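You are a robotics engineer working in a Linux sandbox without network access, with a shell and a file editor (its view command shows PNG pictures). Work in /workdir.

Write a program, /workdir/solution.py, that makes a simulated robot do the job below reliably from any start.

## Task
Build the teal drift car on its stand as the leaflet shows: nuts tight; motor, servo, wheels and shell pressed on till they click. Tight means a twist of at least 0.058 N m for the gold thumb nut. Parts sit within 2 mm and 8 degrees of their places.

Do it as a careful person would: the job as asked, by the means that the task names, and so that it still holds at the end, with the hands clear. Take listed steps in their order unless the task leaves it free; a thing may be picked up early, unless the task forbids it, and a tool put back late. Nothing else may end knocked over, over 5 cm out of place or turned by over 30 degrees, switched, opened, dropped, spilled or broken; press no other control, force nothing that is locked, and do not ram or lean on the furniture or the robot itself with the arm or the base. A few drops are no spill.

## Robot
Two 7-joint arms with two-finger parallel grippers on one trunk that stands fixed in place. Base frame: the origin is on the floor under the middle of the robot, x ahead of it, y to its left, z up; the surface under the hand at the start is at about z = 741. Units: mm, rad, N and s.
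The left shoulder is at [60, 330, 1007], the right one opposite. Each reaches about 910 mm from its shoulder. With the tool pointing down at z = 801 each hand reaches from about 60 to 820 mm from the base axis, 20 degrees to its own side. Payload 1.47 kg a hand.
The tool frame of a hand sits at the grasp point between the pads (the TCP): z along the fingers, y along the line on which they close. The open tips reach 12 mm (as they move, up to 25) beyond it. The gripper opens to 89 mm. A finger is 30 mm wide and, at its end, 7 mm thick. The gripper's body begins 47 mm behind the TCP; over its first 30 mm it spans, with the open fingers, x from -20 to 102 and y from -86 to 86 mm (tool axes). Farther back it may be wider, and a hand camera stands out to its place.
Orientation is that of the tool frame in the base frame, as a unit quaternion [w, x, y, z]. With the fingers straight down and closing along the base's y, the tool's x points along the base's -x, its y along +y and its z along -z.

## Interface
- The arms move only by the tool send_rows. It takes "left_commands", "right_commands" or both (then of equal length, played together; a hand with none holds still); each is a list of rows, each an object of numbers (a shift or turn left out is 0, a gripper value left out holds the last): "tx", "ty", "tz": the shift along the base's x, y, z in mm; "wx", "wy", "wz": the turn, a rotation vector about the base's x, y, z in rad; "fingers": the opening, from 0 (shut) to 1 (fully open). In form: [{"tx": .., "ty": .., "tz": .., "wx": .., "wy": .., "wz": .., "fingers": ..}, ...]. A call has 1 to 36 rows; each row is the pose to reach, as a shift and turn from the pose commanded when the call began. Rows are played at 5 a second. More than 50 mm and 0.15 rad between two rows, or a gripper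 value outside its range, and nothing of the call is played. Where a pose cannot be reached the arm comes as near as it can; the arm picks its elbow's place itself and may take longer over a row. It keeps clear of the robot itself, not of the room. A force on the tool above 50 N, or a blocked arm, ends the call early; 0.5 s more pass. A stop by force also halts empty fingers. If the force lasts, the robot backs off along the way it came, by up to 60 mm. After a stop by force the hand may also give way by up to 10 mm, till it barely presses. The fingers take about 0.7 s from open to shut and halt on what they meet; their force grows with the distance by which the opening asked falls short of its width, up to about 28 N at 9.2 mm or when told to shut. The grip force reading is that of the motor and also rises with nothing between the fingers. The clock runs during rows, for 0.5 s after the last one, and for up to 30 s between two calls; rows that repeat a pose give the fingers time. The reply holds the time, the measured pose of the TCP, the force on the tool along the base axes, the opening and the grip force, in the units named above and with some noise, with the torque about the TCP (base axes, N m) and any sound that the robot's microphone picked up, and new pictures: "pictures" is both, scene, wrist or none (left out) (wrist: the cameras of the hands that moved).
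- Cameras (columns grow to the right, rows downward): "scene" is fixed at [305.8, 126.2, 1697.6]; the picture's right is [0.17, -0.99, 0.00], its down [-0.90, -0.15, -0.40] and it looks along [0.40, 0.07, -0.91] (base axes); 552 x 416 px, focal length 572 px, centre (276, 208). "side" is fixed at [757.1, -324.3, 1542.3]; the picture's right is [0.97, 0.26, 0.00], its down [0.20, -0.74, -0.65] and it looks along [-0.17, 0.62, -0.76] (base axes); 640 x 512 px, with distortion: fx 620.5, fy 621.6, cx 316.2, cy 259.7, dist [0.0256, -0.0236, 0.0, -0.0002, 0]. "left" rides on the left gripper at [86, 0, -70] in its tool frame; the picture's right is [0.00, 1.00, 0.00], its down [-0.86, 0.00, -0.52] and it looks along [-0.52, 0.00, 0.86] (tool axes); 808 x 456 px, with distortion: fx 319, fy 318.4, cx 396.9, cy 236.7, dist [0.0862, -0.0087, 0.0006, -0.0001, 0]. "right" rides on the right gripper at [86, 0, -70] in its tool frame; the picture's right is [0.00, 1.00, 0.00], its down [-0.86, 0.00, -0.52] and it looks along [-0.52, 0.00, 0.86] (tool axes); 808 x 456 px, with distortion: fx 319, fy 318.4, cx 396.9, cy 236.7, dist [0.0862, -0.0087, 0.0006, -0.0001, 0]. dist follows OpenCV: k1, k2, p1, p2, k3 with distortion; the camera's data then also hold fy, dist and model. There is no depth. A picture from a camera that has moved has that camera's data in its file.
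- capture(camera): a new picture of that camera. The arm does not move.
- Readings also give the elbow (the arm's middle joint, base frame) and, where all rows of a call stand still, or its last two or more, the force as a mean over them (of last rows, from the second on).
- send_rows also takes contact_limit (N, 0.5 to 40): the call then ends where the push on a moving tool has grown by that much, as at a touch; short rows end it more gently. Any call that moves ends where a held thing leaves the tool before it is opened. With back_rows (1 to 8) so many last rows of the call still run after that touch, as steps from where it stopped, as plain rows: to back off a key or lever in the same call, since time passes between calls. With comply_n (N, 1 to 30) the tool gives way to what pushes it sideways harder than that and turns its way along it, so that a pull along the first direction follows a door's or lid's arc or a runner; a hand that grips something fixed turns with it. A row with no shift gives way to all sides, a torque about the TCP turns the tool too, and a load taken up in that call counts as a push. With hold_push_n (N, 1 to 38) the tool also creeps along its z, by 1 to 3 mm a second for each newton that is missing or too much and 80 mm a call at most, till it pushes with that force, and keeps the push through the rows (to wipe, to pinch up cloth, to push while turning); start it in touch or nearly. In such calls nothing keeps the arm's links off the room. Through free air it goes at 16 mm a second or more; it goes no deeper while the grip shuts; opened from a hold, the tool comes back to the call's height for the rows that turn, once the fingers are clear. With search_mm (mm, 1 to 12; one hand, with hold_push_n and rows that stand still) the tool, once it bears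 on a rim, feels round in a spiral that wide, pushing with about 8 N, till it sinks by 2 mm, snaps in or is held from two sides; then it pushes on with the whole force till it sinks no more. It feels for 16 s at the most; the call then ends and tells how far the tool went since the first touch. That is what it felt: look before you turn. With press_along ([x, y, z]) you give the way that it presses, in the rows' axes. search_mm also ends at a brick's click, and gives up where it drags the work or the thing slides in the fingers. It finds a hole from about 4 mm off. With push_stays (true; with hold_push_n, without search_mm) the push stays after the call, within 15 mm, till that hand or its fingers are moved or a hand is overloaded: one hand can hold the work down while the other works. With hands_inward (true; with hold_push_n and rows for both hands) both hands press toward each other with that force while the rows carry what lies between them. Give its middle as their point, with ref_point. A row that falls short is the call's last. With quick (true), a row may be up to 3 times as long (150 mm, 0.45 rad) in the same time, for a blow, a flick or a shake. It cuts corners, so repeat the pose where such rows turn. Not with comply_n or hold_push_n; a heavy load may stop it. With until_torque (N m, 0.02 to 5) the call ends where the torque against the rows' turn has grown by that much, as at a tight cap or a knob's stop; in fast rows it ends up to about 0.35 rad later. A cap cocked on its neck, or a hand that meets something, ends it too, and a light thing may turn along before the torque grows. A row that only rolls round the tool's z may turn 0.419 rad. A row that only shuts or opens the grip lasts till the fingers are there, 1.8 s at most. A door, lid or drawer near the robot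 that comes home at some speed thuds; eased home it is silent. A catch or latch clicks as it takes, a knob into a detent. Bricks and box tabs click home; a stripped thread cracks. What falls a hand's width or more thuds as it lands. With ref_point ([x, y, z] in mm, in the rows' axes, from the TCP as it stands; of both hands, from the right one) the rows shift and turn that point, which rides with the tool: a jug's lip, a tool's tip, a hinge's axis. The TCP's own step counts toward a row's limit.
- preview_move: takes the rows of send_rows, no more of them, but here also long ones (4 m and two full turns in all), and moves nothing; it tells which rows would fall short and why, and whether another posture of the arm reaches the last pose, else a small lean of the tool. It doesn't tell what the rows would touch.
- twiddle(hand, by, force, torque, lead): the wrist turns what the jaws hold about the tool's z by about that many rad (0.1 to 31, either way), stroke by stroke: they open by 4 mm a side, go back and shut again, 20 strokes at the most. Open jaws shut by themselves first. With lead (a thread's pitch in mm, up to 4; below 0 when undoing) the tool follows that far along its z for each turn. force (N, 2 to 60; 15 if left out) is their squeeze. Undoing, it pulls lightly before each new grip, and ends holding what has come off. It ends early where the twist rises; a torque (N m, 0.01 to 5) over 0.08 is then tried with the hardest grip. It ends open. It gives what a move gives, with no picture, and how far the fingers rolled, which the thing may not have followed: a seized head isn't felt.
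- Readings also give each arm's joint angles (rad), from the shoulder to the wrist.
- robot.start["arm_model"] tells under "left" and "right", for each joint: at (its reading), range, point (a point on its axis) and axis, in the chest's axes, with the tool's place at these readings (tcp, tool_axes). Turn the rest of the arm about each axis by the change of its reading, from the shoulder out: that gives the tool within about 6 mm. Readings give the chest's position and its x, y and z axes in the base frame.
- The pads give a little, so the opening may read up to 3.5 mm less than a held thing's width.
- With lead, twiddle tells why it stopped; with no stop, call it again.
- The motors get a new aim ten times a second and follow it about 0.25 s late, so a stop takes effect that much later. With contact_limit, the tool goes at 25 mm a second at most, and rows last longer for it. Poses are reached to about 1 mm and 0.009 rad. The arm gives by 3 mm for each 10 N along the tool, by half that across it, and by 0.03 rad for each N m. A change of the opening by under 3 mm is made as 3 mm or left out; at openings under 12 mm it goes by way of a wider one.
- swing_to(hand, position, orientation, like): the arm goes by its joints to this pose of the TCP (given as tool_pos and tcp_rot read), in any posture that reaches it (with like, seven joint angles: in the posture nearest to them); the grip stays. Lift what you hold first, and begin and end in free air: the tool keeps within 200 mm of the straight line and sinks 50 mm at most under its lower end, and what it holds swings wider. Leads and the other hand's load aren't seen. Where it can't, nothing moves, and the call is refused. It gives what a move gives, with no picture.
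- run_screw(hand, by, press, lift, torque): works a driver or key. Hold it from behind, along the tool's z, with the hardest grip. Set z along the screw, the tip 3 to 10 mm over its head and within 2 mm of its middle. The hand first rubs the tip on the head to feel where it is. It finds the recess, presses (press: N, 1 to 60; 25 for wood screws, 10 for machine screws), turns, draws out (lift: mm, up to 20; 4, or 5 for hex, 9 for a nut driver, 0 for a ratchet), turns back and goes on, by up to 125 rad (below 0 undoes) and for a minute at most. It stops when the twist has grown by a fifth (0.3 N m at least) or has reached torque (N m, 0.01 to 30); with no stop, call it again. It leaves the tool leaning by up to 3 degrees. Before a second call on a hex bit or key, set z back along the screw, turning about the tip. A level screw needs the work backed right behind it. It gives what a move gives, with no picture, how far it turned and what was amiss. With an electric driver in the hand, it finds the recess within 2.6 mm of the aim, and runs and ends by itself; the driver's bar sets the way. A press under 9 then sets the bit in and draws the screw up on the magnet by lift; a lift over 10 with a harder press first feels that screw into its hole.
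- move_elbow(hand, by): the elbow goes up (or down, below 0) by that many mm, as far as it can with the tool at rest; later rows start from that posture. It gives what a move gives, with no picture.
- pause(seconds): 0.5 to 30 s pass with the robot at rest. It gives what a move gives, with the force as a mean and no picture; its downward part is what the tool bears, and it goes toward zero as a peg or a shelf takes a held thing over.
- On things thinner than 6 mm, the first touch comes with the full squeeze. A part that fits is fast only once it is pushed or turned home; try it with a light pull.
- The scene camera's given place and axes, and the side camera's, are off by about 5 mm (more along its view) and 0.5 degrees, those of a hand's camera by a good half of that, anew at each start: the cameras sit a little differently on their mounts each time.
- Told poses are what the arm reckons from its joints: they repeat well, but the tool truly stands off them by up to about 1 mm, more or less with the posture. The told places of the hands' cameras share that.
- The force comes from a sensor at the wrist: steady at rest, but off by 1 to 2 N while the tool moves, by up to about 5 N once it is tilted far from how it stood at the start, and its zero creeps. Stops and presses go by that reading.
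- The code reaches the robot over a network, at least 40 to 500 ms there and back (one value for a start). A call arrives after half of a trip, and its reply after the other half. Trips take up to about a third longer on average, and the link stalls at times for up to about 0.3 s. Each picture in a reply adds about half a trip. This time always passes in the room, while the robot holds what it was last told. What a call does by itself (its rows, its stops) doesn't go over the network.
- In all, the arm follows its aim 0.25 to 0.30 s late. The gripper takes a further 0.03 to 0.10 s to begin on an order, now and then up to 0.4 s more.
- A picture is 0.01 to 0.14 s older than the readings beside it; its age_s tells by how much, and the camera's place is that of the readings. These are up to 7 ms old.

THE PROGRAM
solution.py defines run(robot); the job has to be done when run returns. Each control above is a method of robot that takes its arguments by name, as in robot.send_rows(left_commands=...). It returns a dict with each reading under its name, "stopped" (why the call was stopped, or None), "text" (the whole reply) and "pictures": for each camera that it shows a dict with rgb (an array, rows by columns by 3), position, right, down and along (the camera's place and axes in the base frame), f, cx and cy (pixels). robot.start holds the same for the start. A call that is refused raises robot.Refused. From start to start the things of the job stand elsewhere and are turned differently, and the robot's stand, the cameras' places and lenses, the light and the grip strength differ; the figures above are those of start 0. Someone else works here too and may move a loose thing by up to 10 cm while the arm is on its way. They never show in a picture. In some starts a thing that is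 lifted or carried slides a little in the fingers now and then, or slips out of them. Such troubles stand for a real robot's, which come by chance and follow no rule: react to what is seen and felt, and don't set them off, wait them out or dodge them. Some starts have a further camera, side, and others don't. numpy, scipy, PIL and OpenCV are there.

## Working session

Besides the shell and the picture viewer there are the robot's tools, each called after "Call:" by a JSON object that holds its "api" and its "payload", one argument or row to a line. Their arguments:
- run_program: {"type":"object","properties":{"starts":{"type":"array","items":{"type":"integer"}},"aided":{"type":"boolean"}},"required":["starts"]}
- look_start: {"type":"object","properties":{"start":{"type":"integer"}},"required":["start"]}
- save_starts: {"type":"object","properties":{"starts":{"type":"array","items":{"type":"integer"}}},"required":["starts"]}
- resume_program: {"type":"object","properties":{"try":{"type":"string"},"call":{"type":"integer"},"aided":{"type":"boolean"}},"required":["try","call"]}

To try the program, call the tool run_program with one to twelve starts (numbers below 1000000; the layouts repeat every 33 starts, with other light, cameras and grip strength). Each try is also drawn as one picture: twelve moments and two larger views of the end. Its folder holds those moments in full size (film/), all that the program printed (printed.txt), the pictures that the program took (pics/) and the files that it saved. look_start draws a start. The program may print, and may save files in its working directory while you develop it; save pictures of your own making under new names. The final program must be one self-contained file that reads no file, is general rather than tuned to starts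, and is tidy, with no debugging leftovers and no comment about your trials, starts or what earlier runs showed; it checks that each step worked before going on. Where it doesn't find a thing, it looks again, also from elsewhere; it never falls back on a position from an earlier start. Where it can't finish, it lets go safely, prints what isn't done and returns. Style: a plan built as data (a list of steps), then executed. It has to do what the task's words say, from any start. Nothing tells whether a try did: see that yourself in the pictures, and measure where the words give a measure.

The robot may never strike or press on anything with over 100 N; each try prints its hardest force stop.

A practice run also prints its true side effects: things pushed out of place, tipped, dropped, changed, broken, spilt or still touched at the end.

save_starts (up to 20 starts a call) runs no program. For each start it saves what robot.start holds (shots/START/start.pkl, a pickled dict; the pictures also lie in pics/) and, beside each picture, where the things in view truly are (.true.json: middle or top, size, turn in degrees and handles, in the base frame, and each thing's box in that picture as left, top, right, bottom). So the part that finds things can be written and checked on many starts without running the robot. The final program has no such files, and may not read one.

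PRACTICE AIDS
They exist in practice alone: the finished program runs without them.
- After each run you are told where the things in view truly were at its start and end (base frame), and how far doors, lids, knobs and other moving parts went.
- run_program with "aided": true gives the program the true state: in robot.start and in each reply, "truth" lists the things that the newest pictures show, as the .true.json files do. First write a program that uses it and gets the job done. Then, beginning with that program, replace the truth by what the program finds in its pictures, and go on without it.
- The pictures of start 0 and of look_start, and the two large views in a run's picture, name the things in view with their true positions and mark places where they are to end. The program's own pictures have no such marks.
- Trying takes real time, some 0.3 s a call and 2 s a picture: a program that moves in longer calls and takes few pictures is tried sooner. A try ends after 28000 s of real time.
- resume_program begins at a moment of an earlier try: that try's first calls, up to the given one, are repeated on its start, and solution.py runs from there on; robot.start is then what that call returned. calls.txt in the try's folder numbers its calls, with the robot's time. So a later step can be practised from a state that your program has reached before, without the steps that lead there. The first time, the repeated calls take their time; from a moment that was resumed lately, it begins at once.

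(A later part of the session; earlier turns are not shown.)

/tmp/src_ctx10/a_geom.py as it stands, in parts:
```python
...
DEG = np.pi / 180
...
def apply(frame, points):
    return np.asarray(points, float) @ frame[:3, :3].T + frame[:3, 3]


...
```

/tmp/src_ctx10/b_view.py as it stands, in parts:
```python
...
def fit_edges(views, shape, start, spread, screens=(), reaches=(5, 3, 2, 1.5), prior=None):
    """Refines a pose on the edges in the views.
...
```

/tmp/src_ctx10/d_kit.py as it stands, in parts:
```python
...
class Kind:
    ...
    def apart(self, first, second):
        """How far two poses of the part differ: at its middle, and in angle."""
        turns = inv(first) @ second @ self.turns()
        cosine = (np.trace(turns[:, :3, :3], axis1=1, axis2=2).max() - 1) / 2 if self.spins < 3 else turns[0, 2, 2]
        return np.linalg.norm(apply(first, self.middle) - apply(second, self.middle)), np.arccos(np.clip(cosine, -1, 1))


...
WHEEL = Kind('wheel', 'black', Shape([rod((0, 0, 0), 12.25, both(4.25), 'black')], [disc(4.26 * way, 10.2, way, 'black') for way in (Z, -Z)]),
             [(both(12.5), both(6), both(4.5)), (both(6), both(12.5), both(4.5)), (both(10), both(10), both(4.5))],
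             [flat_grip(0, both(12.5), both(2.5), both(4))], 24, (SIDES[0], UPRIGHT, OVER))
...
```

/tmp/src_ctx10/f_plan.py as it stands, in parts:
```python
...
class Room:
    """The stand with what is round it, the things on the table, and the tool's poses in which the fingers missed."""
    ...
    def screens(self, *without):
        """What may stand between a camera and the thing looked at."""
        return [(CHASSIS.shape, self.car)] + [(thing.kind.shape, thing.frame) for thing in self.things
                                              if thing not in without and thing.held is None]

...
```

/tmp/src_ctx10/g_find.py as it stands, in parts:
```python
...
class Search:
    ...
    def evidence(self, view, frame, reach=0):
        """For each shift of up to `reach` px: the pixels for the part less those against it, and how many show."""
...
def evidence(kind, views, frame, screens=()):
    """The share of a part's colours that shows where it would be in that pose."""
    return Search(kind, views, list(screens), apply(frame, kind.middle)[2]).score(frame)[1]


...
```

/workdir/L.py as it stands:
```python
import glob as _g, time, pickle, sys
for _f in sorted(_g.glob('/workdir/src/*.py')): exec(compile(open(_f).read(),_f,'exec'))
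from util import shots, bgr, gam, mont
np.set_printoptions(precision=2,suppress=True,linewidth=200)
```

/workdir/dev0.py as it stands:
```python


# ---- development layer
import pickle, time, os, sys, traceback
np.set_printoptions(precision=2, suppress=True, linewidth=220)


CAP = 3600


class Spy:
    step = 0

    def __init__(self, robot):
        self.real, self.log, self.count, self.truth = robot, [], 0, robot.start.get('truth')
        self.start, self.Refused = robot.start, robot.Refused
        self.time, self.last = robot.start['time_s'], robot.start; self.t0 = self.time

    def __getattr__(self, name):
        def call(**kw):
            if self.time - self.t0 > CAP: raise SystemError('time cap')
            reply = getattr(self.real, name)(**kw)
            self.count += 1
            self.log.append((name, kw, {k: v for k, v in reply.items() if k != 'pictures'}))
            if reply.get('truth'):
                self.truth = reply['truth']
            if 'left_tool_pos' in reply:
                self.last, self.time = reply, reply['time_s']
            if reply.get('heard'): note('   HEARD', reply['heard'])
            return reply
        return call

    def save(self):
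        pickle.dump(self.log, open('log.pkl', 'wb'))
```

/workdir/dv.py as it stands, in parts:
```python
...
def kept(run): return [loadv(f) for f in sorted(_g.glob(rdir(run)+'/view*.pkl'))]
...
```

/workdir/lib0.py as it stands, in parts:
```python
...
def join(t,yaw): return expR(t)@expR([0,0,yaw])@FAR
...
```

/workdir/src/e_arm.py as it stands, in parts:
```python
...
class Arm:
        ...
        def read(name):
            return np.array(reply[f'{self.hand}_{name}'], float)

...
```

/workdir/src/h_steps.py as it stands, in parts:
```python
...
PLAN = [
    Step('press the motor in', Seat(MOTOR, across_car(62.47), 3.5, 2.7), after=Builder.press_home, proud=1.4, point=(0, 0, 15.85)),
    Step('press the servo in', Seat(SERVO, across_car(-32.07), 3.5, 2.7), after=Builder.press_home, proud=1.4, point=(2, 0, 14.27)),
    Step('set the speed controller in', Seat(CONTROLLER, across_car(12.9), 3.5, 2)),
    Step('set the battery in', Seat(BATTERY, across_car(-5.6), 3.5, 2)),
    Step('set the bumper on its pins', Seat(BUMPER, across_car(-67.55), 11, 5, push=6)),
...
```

View /workdir/v/m.png

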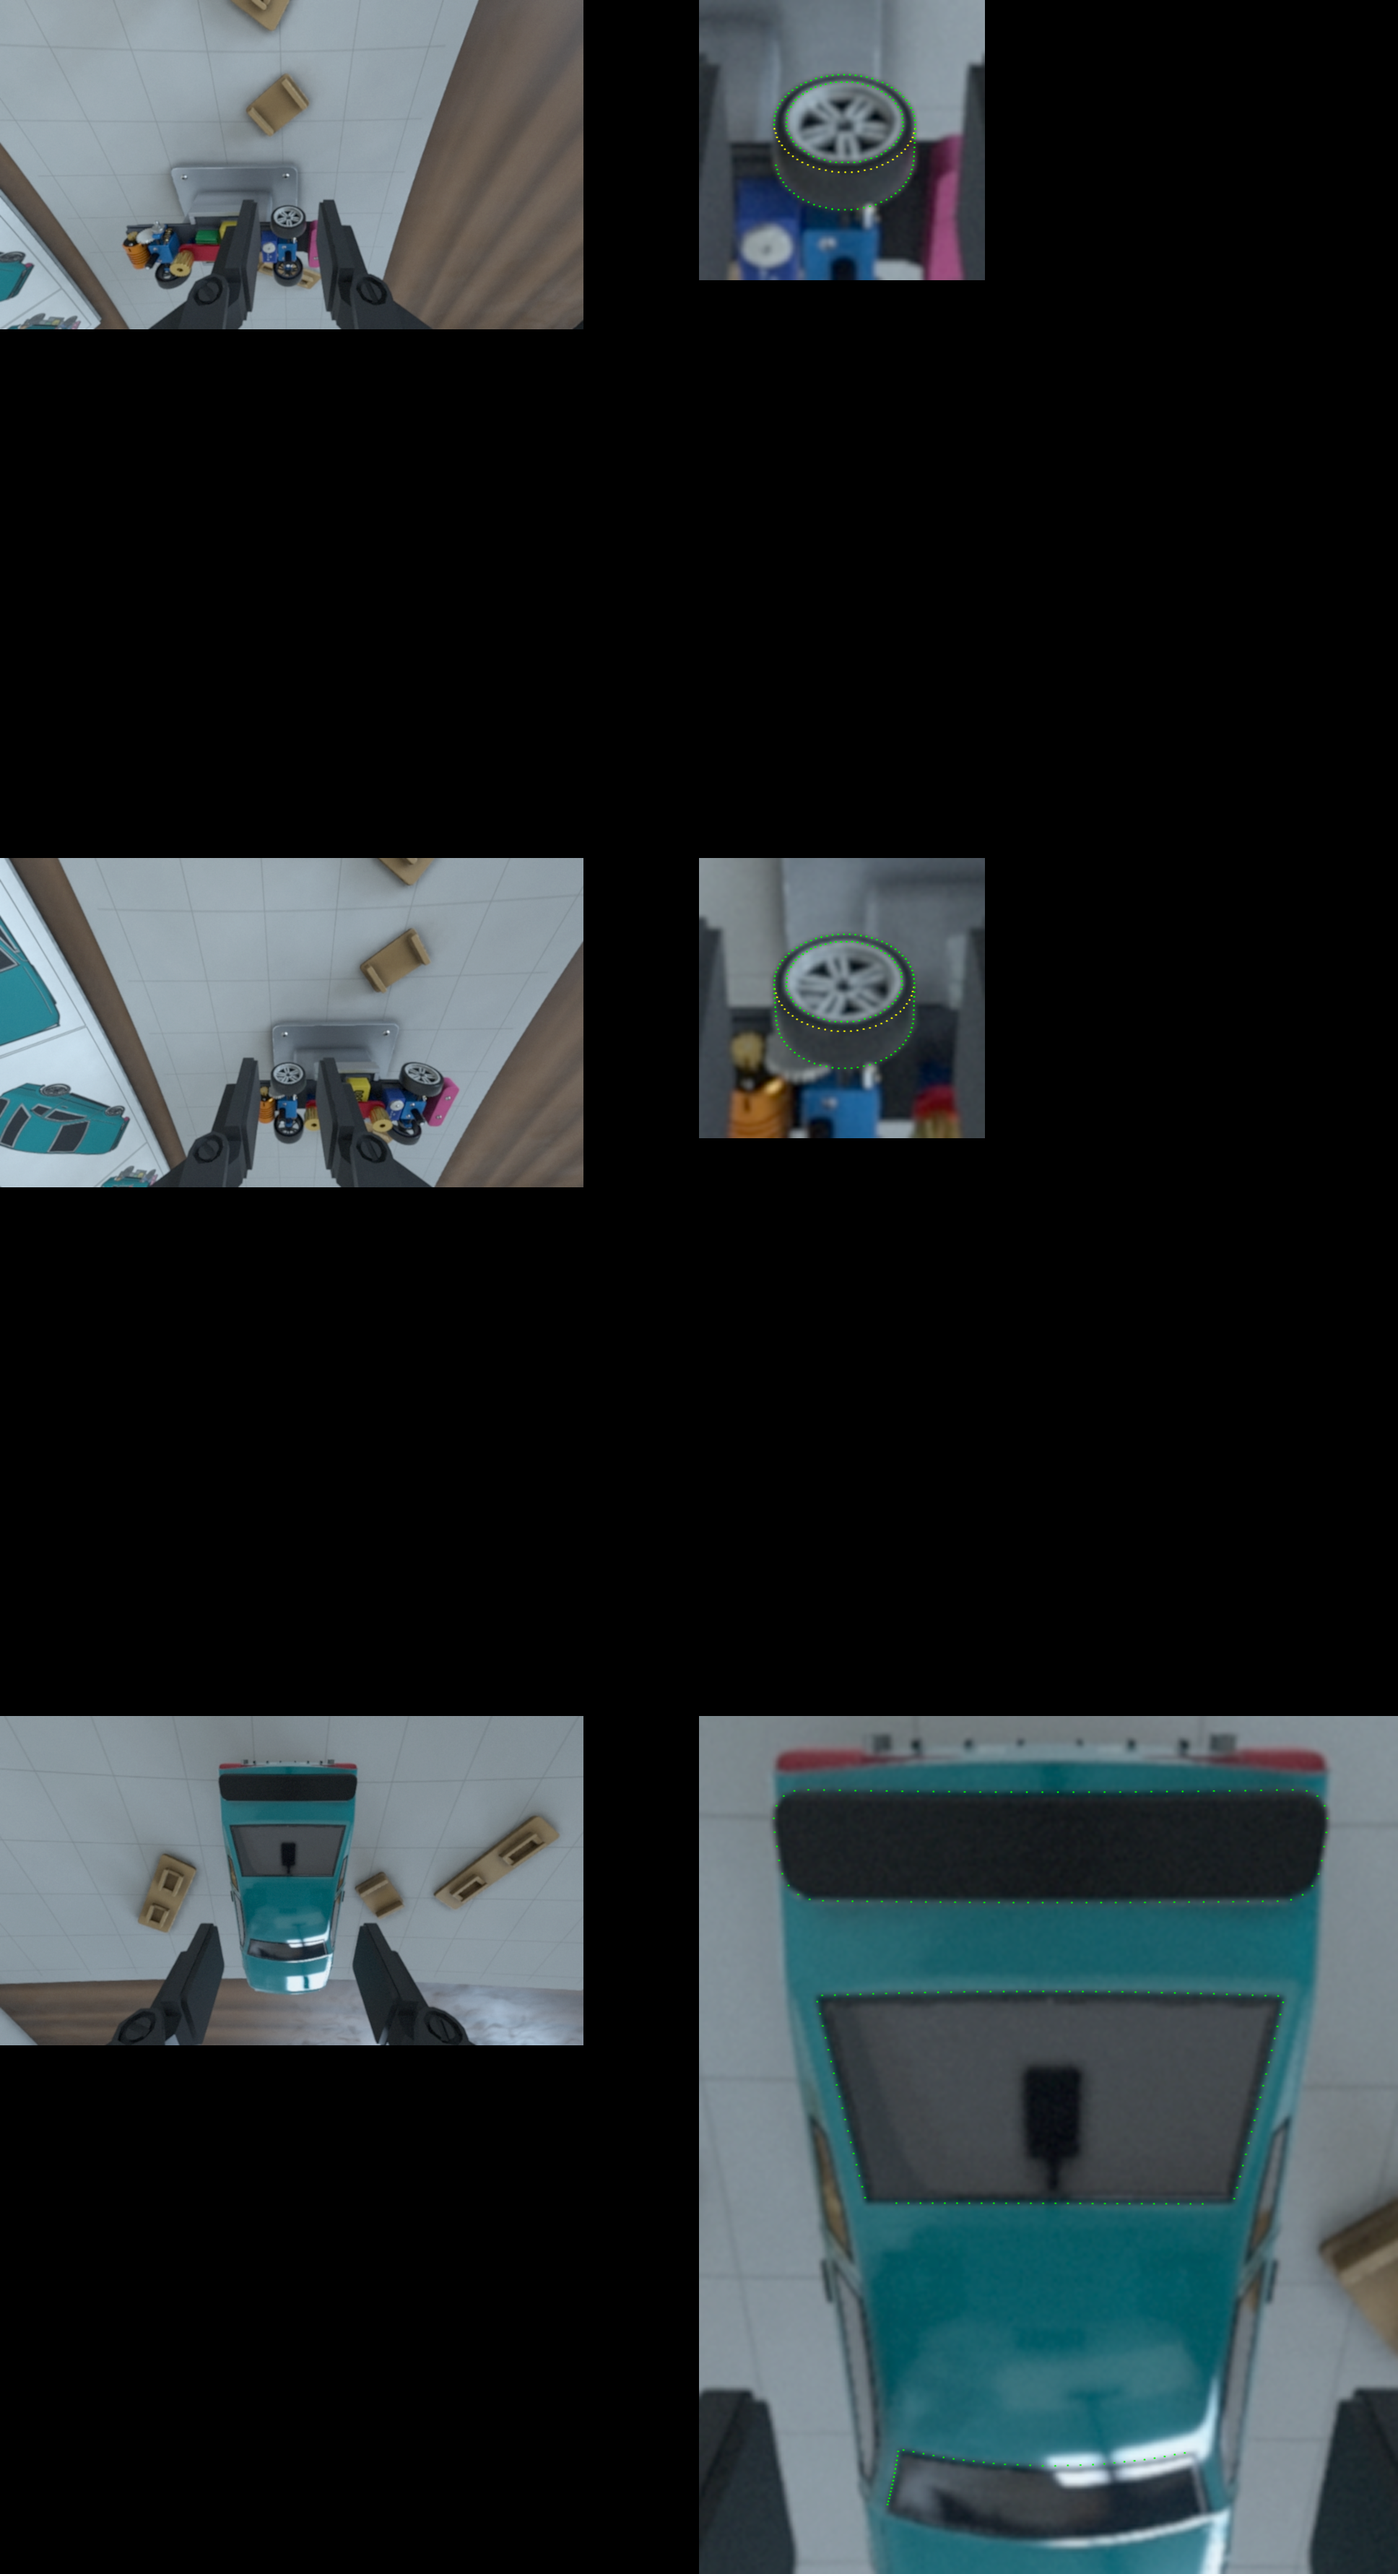

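```bash
cd /workdir && cat off.py && cat > /tmp/i2.py <<'E'
exec(open('off.py').read())
exec(open('dv.py').read())
import glob
def chk(views, room, seat, screens):
    frame=room.car@seat.frame; kind=WHEEL
    found, share = fit_edges(views, kind.shape, frame, (2, 2, 1.5, 5, 5, 5), screens, (7, 5, 3, 2, 1.5))
    off=apply(found, kind.middle) - apply(frame, kind.middle)
    return f'd {np.linalg.norm(off):.1f} a {kind.apart(frame, found)[1]/DEG:.0f} e {share:.2f} c {evidence(kind, views, found, screens):.2f}'
for d in sorted(glob.glob('runs/030_*')):
    V=kept(d); S=[v for v in V if v.tag=='survey']
    car=S[0].car; room=Room(car)
    C=[v for v in S if np.linalg.norm(v.eye-car[:3,3])<160]
    print(d,len(C))
    for k in range(0,len(C),2):
        print('  ',C[k].file[-7:-4],' | '.join(chk(C[k:k+2],room,PLAN[j].seat,room.screens()) for j in (8,9,10,11)))
E
python3 /tmp/i2.py
```

```text
exec(open('dv.py').read())
for _f in ('dev0.py','dev1.py'): exec(open(_f).read())
exec(open('dev2.py').read().split('real_run, real_carry')[0])
def offline(path):
    d=os.path.dirname(path); n=int(os.path.basename(path).split('_')[1]); L=log(d)
    s=int(d.split('start')[-1])
    first=pickle.load(open(sorted(_g.glob(d+'/state_*'))[0],'rb'))
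    off=0 if not os.path.exists(d+'/offset') else int(open(d+'/offset').read())
    last=next(r[2] for r in L[:n-off][::-1] if 'left_tool_pos' in r[2])
    class R: start=last; Refused=KeyError
    return restore(R(),path)
import json
from PIL import Image
def picviews(d,cam='left'):
    V=[]
    for f in sorted(_g.glob(d+f'/pics/*_{cam}.json')):
        j=json.load(open(f)); j['rgb']=np.array(Image.open(f[:-5]+'.png')); v=View(j); v.tool=v.told@inv(CAMERA); v.file=f; V.append(v)
    return V
def fingered(v,w=88.8):
    v.screens=[(Shape([block(*span,'black') for span in hand_spans(w,w)[:10]],spacing=50),v.tool)]; return v
runs/030_start133 11
   005 d 2.7 a 4 e 0.22 c -0.41 | d 2.5 a 2 e 0.14 c -0.36 | d 2.4 a 4 e 0.15 c -0.45 | d 2.9 a 2 e 0.25 c -0.44
   019 d 2.5 a 2 e 0.25 c -0.38 | d 1.4 a 2 e 0.18 c -0.30 | d 2.0 a 4 e 0.18 c -0.44 | d 3.4 a 2 e 0.15 c -0.38
   029 d 3.2 a 7 e 0.27 c -0.40 | d 1.8 a 2 e 0.26 c -0.27 | d 1.9 a 2 e 0.20 c -0.42 | d 2.1 a 2 e 0.14 c -0.39
   039 d 2.7 a 6 e 0.25 c -0.39 | d 2.2 a 0 e 0.24 c -0.28 | d 3.2 a 4 e 0.22 c -0.42 | d 1.7 a 1 e 0.14 c -0.38
   052 d 3.6 a 5 e 0.24 c -0.40 | d 1.8 a 2 e 0.20 c -0.27 | d 2.8 a 3 e 0.22 c -0.42 | d 1.9 a 0 e 0.19 c -0.39
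   074 d 1.0 a 1 e 0.27 c -0.34 | d 1.6 a 0 e 0.26 c -0.17 | d 1.8 a 1 e 0.20 c -0.34 | d 1.9 a 1 e 0.14 c -0.31
runs/030_start137 8
   005 d 1.5 a 3 e 0.27 c -0.33 | d 2.5 a 2 e 0.26 c -0.42 | d 2.8 a 9 e 0.31 c -0.22 | d 1.4 a 5 e 0.26 c -0.44
   083 d 1.4 a 1 e 0.84 c 0.63 | d 0.7 a 2 e 0.80 c 0.63 | d 0.7 a 1 e 0.85 c 0.58 | d 2.9 a 3 e 0.24 c -0.41
   095 d 1.6 a 1 e 0.92 c 0.64 | d 0.6 a 1 e 0.84 c 0.64 | d 0.9 a 1 e 0.84 c 0.58 | d 1.6 a 7 e 0.17 c -0.40
   108 d 1.4 a 1 e 0.85 c 0.63 | d 0.8 a 2 e 0.80 c 0.63 | d 0.6 a 1 e 0.84 c 0.61 | d 2.8 a 3 e 0.21 c -0.40
runs/030_start140 2
   005 d 3.2 a 6 e 0.26 c -0.46 | d 3.8 a 2 e 0.24 c -0.37 | d 2.1 a 1 e 0.17 c -0.42 | d 1.5 a 1 e 0.26 c -0.39
runs/030_start144 2
   005 d 0.8 a 4 e 0.23 c -0.42 | d 3.5 a 2 e 0.19 c -0.45 | d 1.7 a 4 e 0.26 c -0.41 | d 3.5 a 4 e 0.15 c -0.43
runs/030_start147 6
   005 d 3.0 a 1 e 0.21 c -0.41 | d 2.1 a 2 e 0.12 c -0.40 | d 2.2 a 5 e 0.23 c -0.40 | d 1.5 a 2 e 0.18 c -0.40
   011 d 3.0 a 1 e 0.21 c -0.41 | d 2.1 a 2 e 0.12 c -0.40 | d 2.2 a 5 e 0.23 c -0.40 | d 1.5 a 2 e 0.18 c -0.40
   036 d 3.0 a 3 e 0.25 c -0.42 | d 2.4 a 3 e 0.11 c -0.39 | d 1.0 a 6 e 0.25 c -0.41 | d 3.1 a 4 e 0.12 c -0.40
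runs/030_start151 6
   005 d 2.3 a 4 e 0.22 c -0.45 | d 2.0 a 1 e 0.19 c -0.39 | d 2.9 a 6 e 0.23 c -0.43 | d 2.5 a 1 e 0.14 c -0.39
   020 d 3.1 a 3 e 0.17 c -0.41 | d 1.2 a 2 e 0.12 c -0.38 | d 3.6 a 2 e 0.21 c -0.45 | d 3.1 a 2 e 0.13 c -0.40
   072 d 2.7 a 3 e 0.19 c -0.42 | d 3.0 a 2 e 0.15 c -0.36 | d 3.2 a 1 e 0.24 c -0.44 | d 3.2 a 1 e 0.15 c -0.40
```

Call:
{"api": "run_program", "payload": {
  "starts": [181,183,185,186,187,190,191]
}}

```text
start 181: the program ran to its end; ended at 985 s after 473 calls; force stops 0; side effects: none; picture: runs/032_start181/film.png
truly, at the start (base frame, mm): green speed controller middle [503.0, 344.0, 747.0], turned 69.0 degrees; yellow battery middle [538.0, 88.0, 747.0], turned -143.0 degrees; pink foam bumper middle [740.0, 371.0, 747.0], turned -169.0 degrees; red top deck middle [775.0, 86.0, 754.0], turned -58.0 degrees; orange kit motor middle [719.0, 438.0, 750.0], turned -81.0 degrees; blue steering servo middle [788.0, 276.0, 749.0], turned -112.0 degrees; gold thumb nut middle [710.0, 252.0, 748.0], turned -149.0 degrees; gold thumb nut middle [589.0, 258.0, 748.0], turned -88.0 degrees; white-spoked kit wheel middle [604.0, 322.0, 758.0], turned 11.0 degrees; white-spoked kit wheel middle [647.0, 330.0, 758.0], turned 11.0 degrees; white-spoked kit wheel middle [610.0, 67.0, 758.0], turned 161.0 degrees; white-spoked kit wheel middle [651.0, 53.0, 758.0], turned 161.0 degrees; teal body shell middle [427.0, 119.0, 762.0], turned 17.0 degrees; wheel rack middle [625.0, 326.0, 746.0], turned -79.0 degrees; wheel rack middle [630.0, 60.0, 746.0], turned -109.0 degrees; kit chassis middle [656.0, 175.0, 810.0], turned -90.0 degrees
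truly, at the end (base frame, mm): green speed controller middle [668.0, 175.0, 804.0], turned 90.0 degrees; yellow battery middle [650.0, 175.0, 804.0], turned 90.0 degrees; pink foam bumper middle [588.0, 175.0, 804.0], turned -90.0 degrees; red top deck middle [659.0, 175.0, 812.0], turned -90.0 degrees; orange kit motor middle [718.0, 173.0, 807.0], turned -90.0 degrees; blue steering servo middle [623.0, 175.0, 806.0], turned -90.0 degrees; gold thumb nut middle [636.0, 175.0, 819.0], turned 1.0 degrees; gold thumb nut middle [683.0, 175.0, 819.0], turned -20.0 degrees; white-spoked kit wheel middle [700.0, 201.0, 806.0], turned -180.0 degrees; white-spoked kit wheel middle [609.0, 201.0, 806.0], turned 0.0 degrees; white-spoked kit wheel middle [700.0, 149.0, 806.0], turned 0.0 degrees; white-spoked kit wheel middle [609.0, 148.0, 806.0], turned 1.0 degrees; teal body shell middle [654.0, 175.0, 823.0], turned -90.0 degrees; wheel rack middle [626.0, 326.0, 746.0], turned -79.0 degrees; blue gantry beam middle [552.0, -525.0, 755.0], turned -90.0 degrees; kit chassis middle [655.0, 175.0, 810.0], turned -90.0 degrees

start 183: the program ran to its end; ended at 1102 s after 535 calls; force stops 0; side effects: none; picture: runs/032_start183/film.png
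truly, at the start (base frame, mm): green speed controller middle [537.0, 223.0, 747.0], turned 132.0 degrees; yellow battery middle [755.0, 453.0, 747.0], turned 57.0 degrees; pink foam bumper middle [720.0, -40.0, 747.0], turned 123.0 degrees; red top deck middle [766.0, 162.0, 754.0], turned -99.0 degrees; orange kit motor middle [646.0, 44.0, 750.0], turned -90.0 degrees; blue steering servo middle [644.0, 252.0, 749.0], turned 89.0 degrees; gold thumb nut middle [712.0, 299.0, 748.0], turned -93.0 degrees; gold thumb nut middle [541.0, 133.0, 748.0], turned 70.0 degrees; white-spoked kit wheel middle [585.0, 346.0, 758.0], turned -23.0 degrees; white-spoked kit wheel middle [626.0, 329.0, 758.0], turned -23.0 degrees; white-spoked kit wheel middle [537.0, 55.0, 758.0], turned 180.0 degrees; white-spoked kit wheel middle [581.0, 54.0, 758.0], turned 180.0 degrees; teal body shell middle [581.0, -83.0, 764.0], turned -108.0 degrees; kit chassis middle [655.0, 175.0, 810.0], turned -90.0 degrees; wheel rack middle [605.0, 338.0, 746.0], turned -113.0 degrees; wheel rack middle [558.0, 55.0, 746.0], turned -90.0 degrees
truly, at the end (base frame, mm): green speed controller middle [668.0, 176.0, 804.0], turned -90.0 degrees; yellow battery middle [650.0, 175.0, 804.0], turned -90.0 degrees; pink foam bumper middle [588.0, 175.0, 804.0], turned 90.0 degrees; red top deck middle [660.0, 175.0, 812.0], turned -90.0 degrees; orange kit motor middle [718.0, 173.0, 807.0], turned -91.0 degrees; gold thumb nut middle [637.0, 175.0, 819.0], turned -45.0 degrees; gold thumb nut middle [683.0, 175.0, 819.0], turned 22.0 degrees; white-spoked kit wheel middle [609.0, 149.0, 806.0], turned 180.0 degrees; white-spoked kit wheel middle [700.0, 149.0, 806.0], turned 180.0 degrees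; white-spoked kit wheel middle [701.0, 201.0, 806.0], turned -3.0 degrees; white-spoked kit wheel middle [610.0, 202.0, 806.0], turned 0.0 degrees; teal body shell middle [654.0, 175.0, 823.0], turned -90.0 degrees; wheel rack middle [605.0, 338.0, 746.0], turned -113.0 degrees; blue gantry beam middle [552.0, -525.0, 755.0], turned -90.0 degrees; kit chassis middle [656.0, 175.0, 810.0], turned -90.0 degrees; wheel rack middle [559.0, 55.0, 746.0], turned -90.0 degrees

start 185: the program ran to its end; ended at 1315 s after 547 calls; force stops 0; side effects: none; picture: runs/032_start185/film.png
truly, at the start (base frame, mm): green speed controller middle [547.0, 295.0, 747.0], turned 151.0 degrees; yellow battery middle [757.0, 97.0, 747.0], turned -131.0 degrees; pink foam bumper middle [624.0, 15.0, 747.0], turned 99.0 degrees; red top deck middle [694.0, -38.0, 754.0], turned -60.0 degrees; orange kit motor middle [660.0, 73.0, 750.0], turned 174.0 degrees; blue steering servo middle [787.0, 311.0, 749.0], turned -175.0 degrees; gold thumb nut middle [625.0, 229.0, 748.0], turned 53.0 degrees; gold thumb nut middle [725.0, 154.0, 748.0], turned 116.0 degrees; white-spoked kit wheel middle [659.0, 314.0, 758.0], turned -19.0 degrees; white-spoked kit wheel middle [701.0, 300.0, 758.0], turned -19.0 degrees; white-spoked kit wheel middle [567.0, -50.0, 758.0], turned -175.0 degrees; white-spoked kit wheel middle [611.0, -45.0, 758.0], turned -175.0 degrees; teal body shell middle [519.0, 129.0, 764.0], turned 38.0 degrees; kit chassis middle [656.0, 125.0, 810.0], turned -90.0 degrees; wheel rack middle [588.0, -47.0, 746.0], turned -85.0 degrees
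truly, at the end (base frame, mm): green speed controller middle [669.0, 125.0, 804.0], turned -90.0 degrees; yellow battery middle [650.0, 125.0, 804.0], turned -90.0 degrees; pink foam bumper middle [588.0, 125.0, 804.0], turned -90.0 degrees; red top deck middle [660.0, 125.0, 812.0], turned -90.0 degrees; orange kit motor middle [718.0, 123.0, 807.0], turned -90.0 degrees; blue steering servo middle [624.0, 125.0, 806.0], turned -90.0 degrees; gold thumb nut middle [637.0, 125.0, 819.0], turned -88.0 degrees; gold thumb nut middle [683.0, 125.0, 819.0], turned 127.0 degrees; white-spoked kit wheel middle [610.0, 151.0, 806.0], turned 0.0 degrees; white-spoked kit wheel middle [701.0, 151.0, 806.0], turned 0.0 degrees; white-spoked kit wheel middle [701.0, 99.0, 806.0], turned -180.0 degrees; white-spoked kit wheel middle [610.0, 98.0, 806.0], turned -180.0 degrees; teal body shell middle [654.0, 125.0, 823.0], turned -90.0 degrees; kit chassis middle [656.0, 125.0, 810.0], turned -90.0 degrees; wheel rack middle [679.0, 307.0, 746.0], turned -109.0 degrees; green start lamp middle [540.0, -340.0, 755.0], turned -81.0 degrees
press the front right wheel on: the wheel does not click
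press the front right wheel on: the wheel does not click

start 186: the program ran to its end; ended at 1303 s after 617 calls; force stops 0; side effects: none; picture: runs/032_start186/film.png
truly, at the start (base frame, mm): green speed controller middle [665.0, 207.0, 747.0], turned -175.0 degrees; yellow battery middle [589.0, 413.0, 747.0], turned -67.0 degrees; pink foam bumper middle [809.0, 178.0, 747.0], turned -17.0 degrees; red top deck middle [770.0, 25.0, 754.0], turned -92.0 degrees; orange kit motor middle [793.0, 396.0, 750.0], turned -114.0 degrees; blue steering servo middle [551.0, 302.0, 749.0], turned -112.0 degrees; gold thumb nut middle [655.0, -80.0, 748.0], turned -18.0 degrees; gold thumb nut middle [738.0, 220.0, 748.0], turned 144.0 degrees; white-spoked kit wheel middle [650.0, 311.0, 758.0], turned 11.0 degrees; white-spoked kit wheel middle [693.0, 319.0, 758.0], turned 11.0 degrees; white-spoked kit wheel middle [585.0, -11.0, 758.0], turned 156.0 degrees; white-spoked kit wheel middle [625.0, -29.0, 758.0], turned 156.0 degrees; teal body shell middle [547.0, 160.0, 764.0], turned 40.0 degrees; wheel rack middle [604.0, -20.0, 746.0], turned -114.0 degrees
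truly, at the end (base frame, mm): green speed controller middle [669.0, 125.0, 804.0], turned 90.0 degrees; yellow battery middle [650.0, 125.0, 804.0], turned 90.0 degrees; pink foam bumper middle [588.0, 125.0, 804.0], turned -90.0 degrees; red top deck middle [660.0, 125.0, 812.0], turned -90.0 degrees; orange kit motor middle [718.0, 123.0, 807.0], turned -90.0 degrees; blue steering servo middle [624.0, 125.0, 806.0], turned -90.0 degrees; gold thumb nut middle [683.0, 125.0, 819.0], turned -4.0 degrees; gold thumb nut middle [637.0, 125.0, 819.0], turned -111.0 degrees; white-spoked kit wheel middle [701.0, 151.0, 806.0], turned -180.0 degrees; white-spoked kit wheel middle [610.0, 151.0, 806.0], turned -180.0 degrees; white-spoked kit wheel middle [701.0, 99.0, 806.0], turned 0.0 degrees; white-spoked kit wheel middle [610.0, 99.0, 806.0], turned -180.0 degrees; teal body shell middle [654.0, 125.0, 823.0], turned -90.0 degrees; kit chassis middle [656.0, 125.0, 810.0], turned -90.0 degrees; wheel rack middle [672.0, 315.0, 746.0], turned -79.0 degrees; green start lamp middle [540.0, -340.0, 755.0], turned -81.0 degrees
press the shell on: the hand met something
press the shell on: the hand met something
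press the shell on: the hand met something

start 187: the program ran to its end; ended at 1060 s after 523 calls; force stops 0; side effects: none; picture: runs/032_start187/film.png
truly, at the start (base frame, mm): green speed controller middle [584.0, 225.0, 747.0], turned -30.0 degrees; yellow battery middle [706.0, 366.0, 747.0], turned -38.0 degrees; pink foam bumper middle [735.0, 64.0, 747.0], turned -89.0 degrees; red top deck middle [761.0, -26.0, 754.0], turned -110.0 degrees; orange kit motor middle [538.0, 290.0, 750.0], turned 168.0 degrees; blue steering servo middle [720.0, 265.0, 749.0], turned 172.0 degrees; gold thumb nut middle [566.0, 168.0, 748.0], turned 33.0 degrees; gold thumb nut middle [443.0, 114.0, 746.0], turned 143.0 degrees; white-spoked kit wheel middle [667.0, 221.0, 758.0], turned -10.0 degrees; white-spoked kit wheel middle [710.0, 213.0, 758.0], turned -10.0 degrees; white-spoked kit wheel middle [539.0, -22.0, 758.0], turned -167.0 degrees; white-spoked kit wheel middle [582.0, -12.0, 758.0], turned -167.0 degrees; teal body shell middle [621.0, -129.0, 764.0], turned -114.0 degrees; wheel rack middle [560.0, -17.0, 746.0], turned -77.0 degrees; kit chassis middle [655.0, 125.0, 810.0], turned -90.0 degrees; green start lamp middle [540.0, -340.0, 755.0], turned -81.0 degrees
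truly, at the end (base frame, mm): green speed controller middle [669.0, 125.0, 804.0], turned 89.0 degrees; yellow battery middle [650.0, 125.0, 804.0], turned 89.0 degrees; pink foam bumper middle [588.0, 126.0, 804.0], turned -91.0 degrees; red top deck middle [660.0, 125.0, 812.0], turned -91.0 degrees; orange kit motor middle [718.0, 122.0, 807.0], turned -91.0 degrees; blue steering servo middle [624.0, 126.0, 806.0], turned -90.0 degrees; gold thumb nut middle [637.0, 125.0, 819.0], turned 74.0 degrees; gold thumb nut middle [683.0, 125.0, 819.0], turned 178.0 degrees; white-spoked kit wheel middle [610.0, 152.0, 806.0], turned -1.0 degrees; white-spoked kit wheel middle [701.0, 151.0, 806.0], turned -1.0 degrees; white-spoked kit wheel middle [609.0, 100.0, 806.0], turned 179.0 degrees; white-spoked kit wheel middle [700.0, 98.0, 806.0], turned 179.0 degrees; teal body shell middle [654.0, 125.0, 823.0], turned -90.0 degrees; kit chassis middle [656.0, 125.0, 810.0], turned -91.0 degrees; wheel rack middle [688.0, 217.0, 746.0], turned -101.0 degrees; green start lamp middle [540.0, -340.0, 755.0], turned -81.0 degrees
tighten the rear nut: the nut is not where it was

start 190: the program ran to its end; ended at 2125 s after 821 calls; force stops 0; side effects: none; picture: runs/032_start190/film.png
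truly, at the start (base frame, mm): green speed controller middle [682.0, 163.0, 747.0], turned 33.0 degrees; yellow battery middle [763.0, 296.0, 747.0], turned 60.0 degrees; pink foam bumper middle [749.0, 394.0, 747.0], turned -48.0 degrees; red top deck middle [827.0, 169.0, 754.0], turned -72.0 degrees; orange kit motor middle [634.0, 301.0, 750.0], turned -102.0 degrees; blue steering servo middle [624.0, 232.0, 749.0], turned 100.0 degrees; gold thumb nut middle [653.0, 29.0, 748.0], turned 26.0 degrees; gold thumb nut middle [680.0, 279.0, 748.0], turned 70.0 degrees; white-spoked kit wheel middle [595.0, 367.0, 758.0], turned -2.0 degrees; white-spoked kit wheel middle [639.0, 365.0, 758.0], turned -2.0 degrees; white-spoked kit wheel middle [668.0, 91.0, 758.0], turned 179.0 degrees; white-spoked kit wheel middle [712.0, 91.0, 758.0], turned 179.0 degrees; teal body shell middle [780.0, -45.0, 764.0], turned -20.0 degrees; green start lamp middle [590.0, -240.0, 755.0], turned -81.0 degrees
truly, at the end (base frame, mm): green speed controller middle [718.0, 226.0, 804.0], turned 90.0 degrees; yellow battery middle [700.0, 225.0, 804.0], turned -90.0 degrees; pink foam bumper middle [638.0, 225.0, 804.0], turned -90.0 degrees; red top deck middle [710.0, 226.0, 812.0], turned -90.0 degrees; orange kit motor middle [768.0, 224.0, 807.0], turned -89.0 degrees; blue steering servo middle [673.0, 225.0, 806.0], turned -90.0 degrees; gold thumb nut middle [733.0, 226.0, 819.0], turned 131.0 degrees; gold thumb nut middle [686.0, 225.0, 819.0], turned -10.0 degrees; white-spoked kit wheel middle [659.0, 252.0, 806.0], turned -180.0 degrees; white-spoked kit wheel middle [750.0, 252.0, 806.0], turned -180.0 degrees; white-spoked kit wheel middle [750.0, 200.0,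 806.0], turned -180.0 degrees; white-spoked kit wheel middle [659.0, 199.0, 806.0], turned -180.0 degrees; teal body shell middle [366.0, -23.0, 768.0], turned 117.0 degrees; wheel rack middle [618.0, 366.0, 746.0], turned -92.0 degrees; blue gantry beam middle [602.0, -475.0, 755.0], turned -90.0 degrees; kit chassis middle [705.0, 226.0, 810.0], turned -90.0 degrees
press the shell on: the part slipped out of the fingers
press the shell on: no shell is in sight
press the shell on: no shell is in sight
press the shell on: no shell is in sight
press the shell on: no shell is in sight
press the shell on: no shell is in sight
press the shell on: no shell is in sight
press the shell on: no shell is in sight
not done: press the shell on

start 191: the program ran to its end; ended at 1140 s after 495 calls; force stops 0; side effects: none; picture: runs/032_start191/film.png
truly, at the start (base frame, mm): green speed controller middle [708.0, 386.0, 747.0], turned 158.0 degrees; yellow battery middle [618.0, 359.0, 747.0], turned -44.0 degrees; pink foam bumper middle [536.0, 422.0, 747.0], turned 171.0 degrees; red top deck middle [793.0, 25.0, 754.0], turned -89.0 degrees; orange kit motor middle [723.0, -65.0, 750.0], turned 50.0 degrees; blue steering servo middle [562.0, 280.0, 749.0], turned -96.0 degrees; gold thumb nut middle [790.0, -97.0, 748.0], turned 66.0 degrees; gold thumb nut middle [442.0, 156.0, 746.0], turned 166.0 degrees; white-spoked kit wheel middle [644.0, 220.0, 758.0], turned -27.0 degrees; white-spoked kit wheel middle [683.0, 200.0, 758.0], turned -27.0 degrees; white-spoked kit wheel middle [572.0, 49.0, 758.0], turned 150.0 degrees; white-spoked kit wheel middle [610.0, 27.0, 758.0], turned 150.0 degrees; teal body shell middle [665.0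, -138.0, 764.0], turned -92.0 degrees; green start lamp middle [540.0, -340.0, 755.0], turned -81.0 degrees; kit chassis middle [655.0, 125.0, 810.0], turned -90.0 degrees; red start lamp middle [608.0, -310.0, 755.0], turned -84.0 degrees
truly, at the end (base frame, mm): green speed controller middle [669.0, 126.0, 804.0], turned -90.0 degrees; yellow battery middle [650.0, 126.0, 804.0], turned 90.0 degrees; pink foam bumper middle [588.0, 125.0, 804.0], turned 91.0 degrees; red top deck middle [660.0, 125.0, 812.0], turned -90.0 degrees; orange kit motor middle [718.0, 123.0, 807.0], turned -90.0 degrees; blue steering servo middle [624.0, 125.0, 806.0], turned -90.0 degrees; gold thumb nut middle [683.0, 125.0, 819.0], turned 47.0 degrees; gold thumb nut middle [637.0, 125.0, 819.0], turned 43.0 degrees; white-spoked kit wheel middle [610.0, 151.0, 806.0], turned 0.0 degrees; white-spoked kit wheel middle [701.0, 152.0, 806.0], turned 0.0 degrees; white-spoked kit wheel middle [701.0, 99.0, 806.0], turned 0.0 degrees; white-spoked kit wheel middle [610.0, 99.0, 806.0], turned 1.0 degrees; teal body shell middle [654.0, 125.0, 823.0], turned -90.0 degrees; blue gantry beam middle [552.0, -575.0, 755.0], turned -90.0 degrees; kit chassis middle [656.0, 125.0, 810.0], turned -90.0 degrees; wheel rack middle [663.0, 210.0, 746.0], turned -117.0 degrees
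```

```bash
cd /workdir && awk 'NR%4==1' /tmp/mem.log | cut -d' ' -f1,4,8- | head -20; for s in 181 183 185 186 187 190 191; do echo == $s; grep -E "TROUBLE|HEARD (pop|thud|crack)|NOWAY|END|shove " runs/032_start$s/notes.txt | cut -c1-140; done; sed -n '/== press the shell on/,$p' runs/032_start190/notes.txt | cut -c1-200 | head -60
```

```text
18:35:07 389 3595 0.10 0.04 0.09 2/127 11323
18:39:07 1969 2015 0.69 0.57 0.30 1/162 11422
18:43:07 2087 1896 0.37 0.43 0.29 2/163 11455
18:47:07 2116 1868 0.20 0.40 0.32 2/161 11487
18:51:07 2134 1850 0.23 0.36 0.32 1/161 11519
18:55:07 2138 1846 0.03 0.17 0.24 2/161 11551
18:59:07 2143 1841 0.16 0.11 0.19 2/160 11583
19:03:07 2156 1828 0.48 0.31 0.24 3/163 11618
19:07:07 1648 2335 0.11 0.22 0.22 1/154 11661
19:11:07 1125 2859 0.57 0.36 0.27 2/143 11722
19:15:07 629 3355 0.25 0.33 0.27 2/134 11774
19:19:07 636 3347 0.20 0.30 0.27 2/134 11807
19:23:08 630 3353 0.37 0.34 0.29 2/134 11840
19:27:08 631 3353 0.53 0.43 0.33 1/134 11872
19:31:08 641 3343 0.57 0.43 0.35 3/131 11905
== 181
[473 985s] END cpu 46.36 wall 1639.01 MB 296
== 183
[535 1102s] END cpu 51.05 wall 1940.86 MB 297
== 185
[390 1025s]    HEARD pop
[391 1028s] TROUBLE the wheel does not click
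[403 1049s]    HEARD pop
[404 1052s] TROUBLE the wheel does not click
[547 1314s] END cpu 52.92 wall 2206.53 MB 297
== 186
[520 1132s] TROUBLE the hand met something
[539 1166s] TROUBLE the hand met something
[558 1202s] TROUBLE the hand met something
[581 1245s]   NOWAY no clear way for the arm [ 0.36  0.32 -0.01  2.2   0.01  0.61  2.71] [ 0.33  0.63  0.    1.46 -0.    1.05  0.33]
[617 1303s] END cpu 67.54 wall 2094.09 MB 305
== 187
[270 517s] TROUBLE the nut is not where it was
[523 1060s] END cpu 67.77 wall 1857.75 MB 305
== 190
[525 1166s] TROUBLE the part slipped out of the fingers
[567 1274s] TROUBLE no shell is in sight
[609 1404s] TROUBLE no shell is in sight
[651 1540s] TROUBLE no shell is in sight
[693 1682s] TROUBLE no shell is in sight
[735 1821s] TROUBLE no shell is in sight
[777 1959s] TROUBLE no shell is in sight
[819 2096s] TROUBLE no shell is in sight
[821 2125s] END cpu 558.11 wall 3273.65 MB 377
== 191
[495 1140s] END cpu 56.76 wall 1936.57 MB 297
[489 1094s] == press the shell on
[489 1094s]  relocating to [475.   -34.2  740.33] [ 0.  0. 60.] 5.43 None
[496 1115s] calibrated right [-2.5   1.02 -8.08  0.53  0.06  0.76] 743.16 430 3
[496 1115s]  take shell right at [779.12 -44.43 762.58] cost 3.3 axis 1 off -0 depth 7.0 tilt 20 open +12
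[500 1120s]   shows 0.70
[500 1120s]   options [np.float64(0.71), np.float64(0.36)]
[500 1120s]   hover [ 0.46  0.36  0.27 -0.   -0.53 -0.09]
[502 1123s]   near [1.78 0.33 0.01 0.01 0.02 1.87] 0.44
[502 1123s]   shows 0.68
[503 1126s]   down [ 0.14 -0.29 -0.15  0.23 -0.01 -0.49] [0.1 0.2 0.3] None
[511 1137s]   held [-0.12 -2.02 -1.51] [-0.49  0.02 -0.53] 0.67 55.40
[513 1142s]   laid [-0.83  0.1  -1.52 -0.02  0.07 -0.07] [0.2 0.2 0.8] stop
[516 1150s]  take shell left at [475.04 -33.92 760.33] cost 0.1 axis 1 off -0 depth 10.0 tilt 0 open +12
[519 1155s]   shows 0.39
[519 1155s]   options [np.float64(0.45), np.float64(0.06)]
[519 1155s]   hover [ 1.47  2.49  3.46  2.97 -2.8  -0.47]
[521 1158s]   near [-0.08  0.95 -0.03 -0.03 -0.03 -1.01] 0.22
[521 1158s]   shows 0.41
[522 1160s]   down [-0.18 -0.02  0.12  0.02  0.04 -0.32] [-0.1 -0.2  0.3] None
[525 1166s] TROUBLE the part slipped out of the fingers
[538 1187s] stock  MISSING ['shell']
[559 1230s]   examined shell [362.08 -64.24 760.29] [344.33 -35.8  761.08] [46.5  14.64 33.47] -0.10
[559 1230s]    suspect 0.23 [370.9  -34.7  758.33]
[567 1274s]   examined shell [370.9  -34.7  758.33] [357.22 -17.86 764.42] [56.51 18.12 32.19] 0.02
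[567 1274s] stock  MISSING ['shell']
[567 1274s] TROUBLE no shell is in sight
[580 1319s] stock  MISSING ['shell']
[601 1364s]   examined shell [362.97 -65.2  760.3 ] [345.31 -35.56 757.09] [49.26 14.23 32.01] -0.10
[601 1364s]    suspect 0.21 [381.3  -35.05 758.33]
[609 1404s]   examined shell [381.3  -35.05 758.33] [365.97 -22.05 760.07] [37.13  8.18 32.44] -0.05
[609 1404s] stock  MISSING ['shell']
[609 1404s] TROUBLE no shell is in sight
[622 1450s] stock  MISSING ['shell']
[643 1497s]   examined shell [362.54 -65.15 760.31] [344.52 -35.95 759.35] [48.11 14.81 32.76] -0.11
[643 1497s]    suspect 0.21 [380.75 -34.51 758.33]
[651 1540s]   examined shell [380.75 -34.51 758.33] [357.53 -19.43 760.79] [44.62 14.25 33.36] -0.04
[651 1540s] stock  MISSING ['shell']
[651 1540s] TROUBLE no shell is in sight
[664 1590s] stock  MISSING ['shell']
[685 1638s]   examined shell [362.19 -65.22 760.32] [349.76 -38.73 759.84] [35.85  5.75 32.55] -0.11
[685 1638s]    suspect 0.22 [379.09 -35.   758.33]
[693 1682s]   examined shell [379.09 -35.   758.33] [354.9  -17.59 763.18] [56.68 19.39 31.72] 0.01
[693 1682s] stock  MISSING ['shell']
[693 1682s] TROUBLE no shell is in sight
[706 1732s] stock  MISSING ['shell']
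[727 1777s]   examined shell [360.71 -68.44 760.34] [351.91 -42.44 760.25] [ -10.01   48.72 -141.94] -0.13
[727 1777s]    suspect 0.22 [380.5  -35.47 758.33]
[735 1821s]   examined shell [380.5  -35.47 758.33] [353.38 -11.8  767.43] [70.1  23.17 31.58] 0.07
[735 1821s] stock  MISSING ['shell']
[735 1821s] TROUBLE no shell is in sight
[748 1866s] stock  MISSING ['shell']
[769 1915s]   examined shell [360.71 -67.6  760.34] [342.61 -40.17 757.16] [45.86 15.81 34.09] -0.12
[769 1915s]    suspect 0.22 [381.01 -34.97 758.33]
[777 1959s]   examined shell [381.01 -34.97 758.33] [354.85 -11.22 767.14] [69.24 21.75 31.66] 0.08
[777 1959s] stock  MISSING ['shell']
[777 1959s] TROUBLE no shell is in sight
[790 2011s] stock  MISSING ['shell']
[811 2054s]   examined shell [362.18 -65.01 760.31] [345.54 -37.19 758.87] [45.92 13.86 33.38] -0.11
[811 2054s]    suspect 0.21 [380.83 -34.31 758.33]
[819 2096s]   examined shell [380.83 -34.31 758.33] [353.6  -12.33 766.64] [68.19 22.59 30.09] 0.09
```

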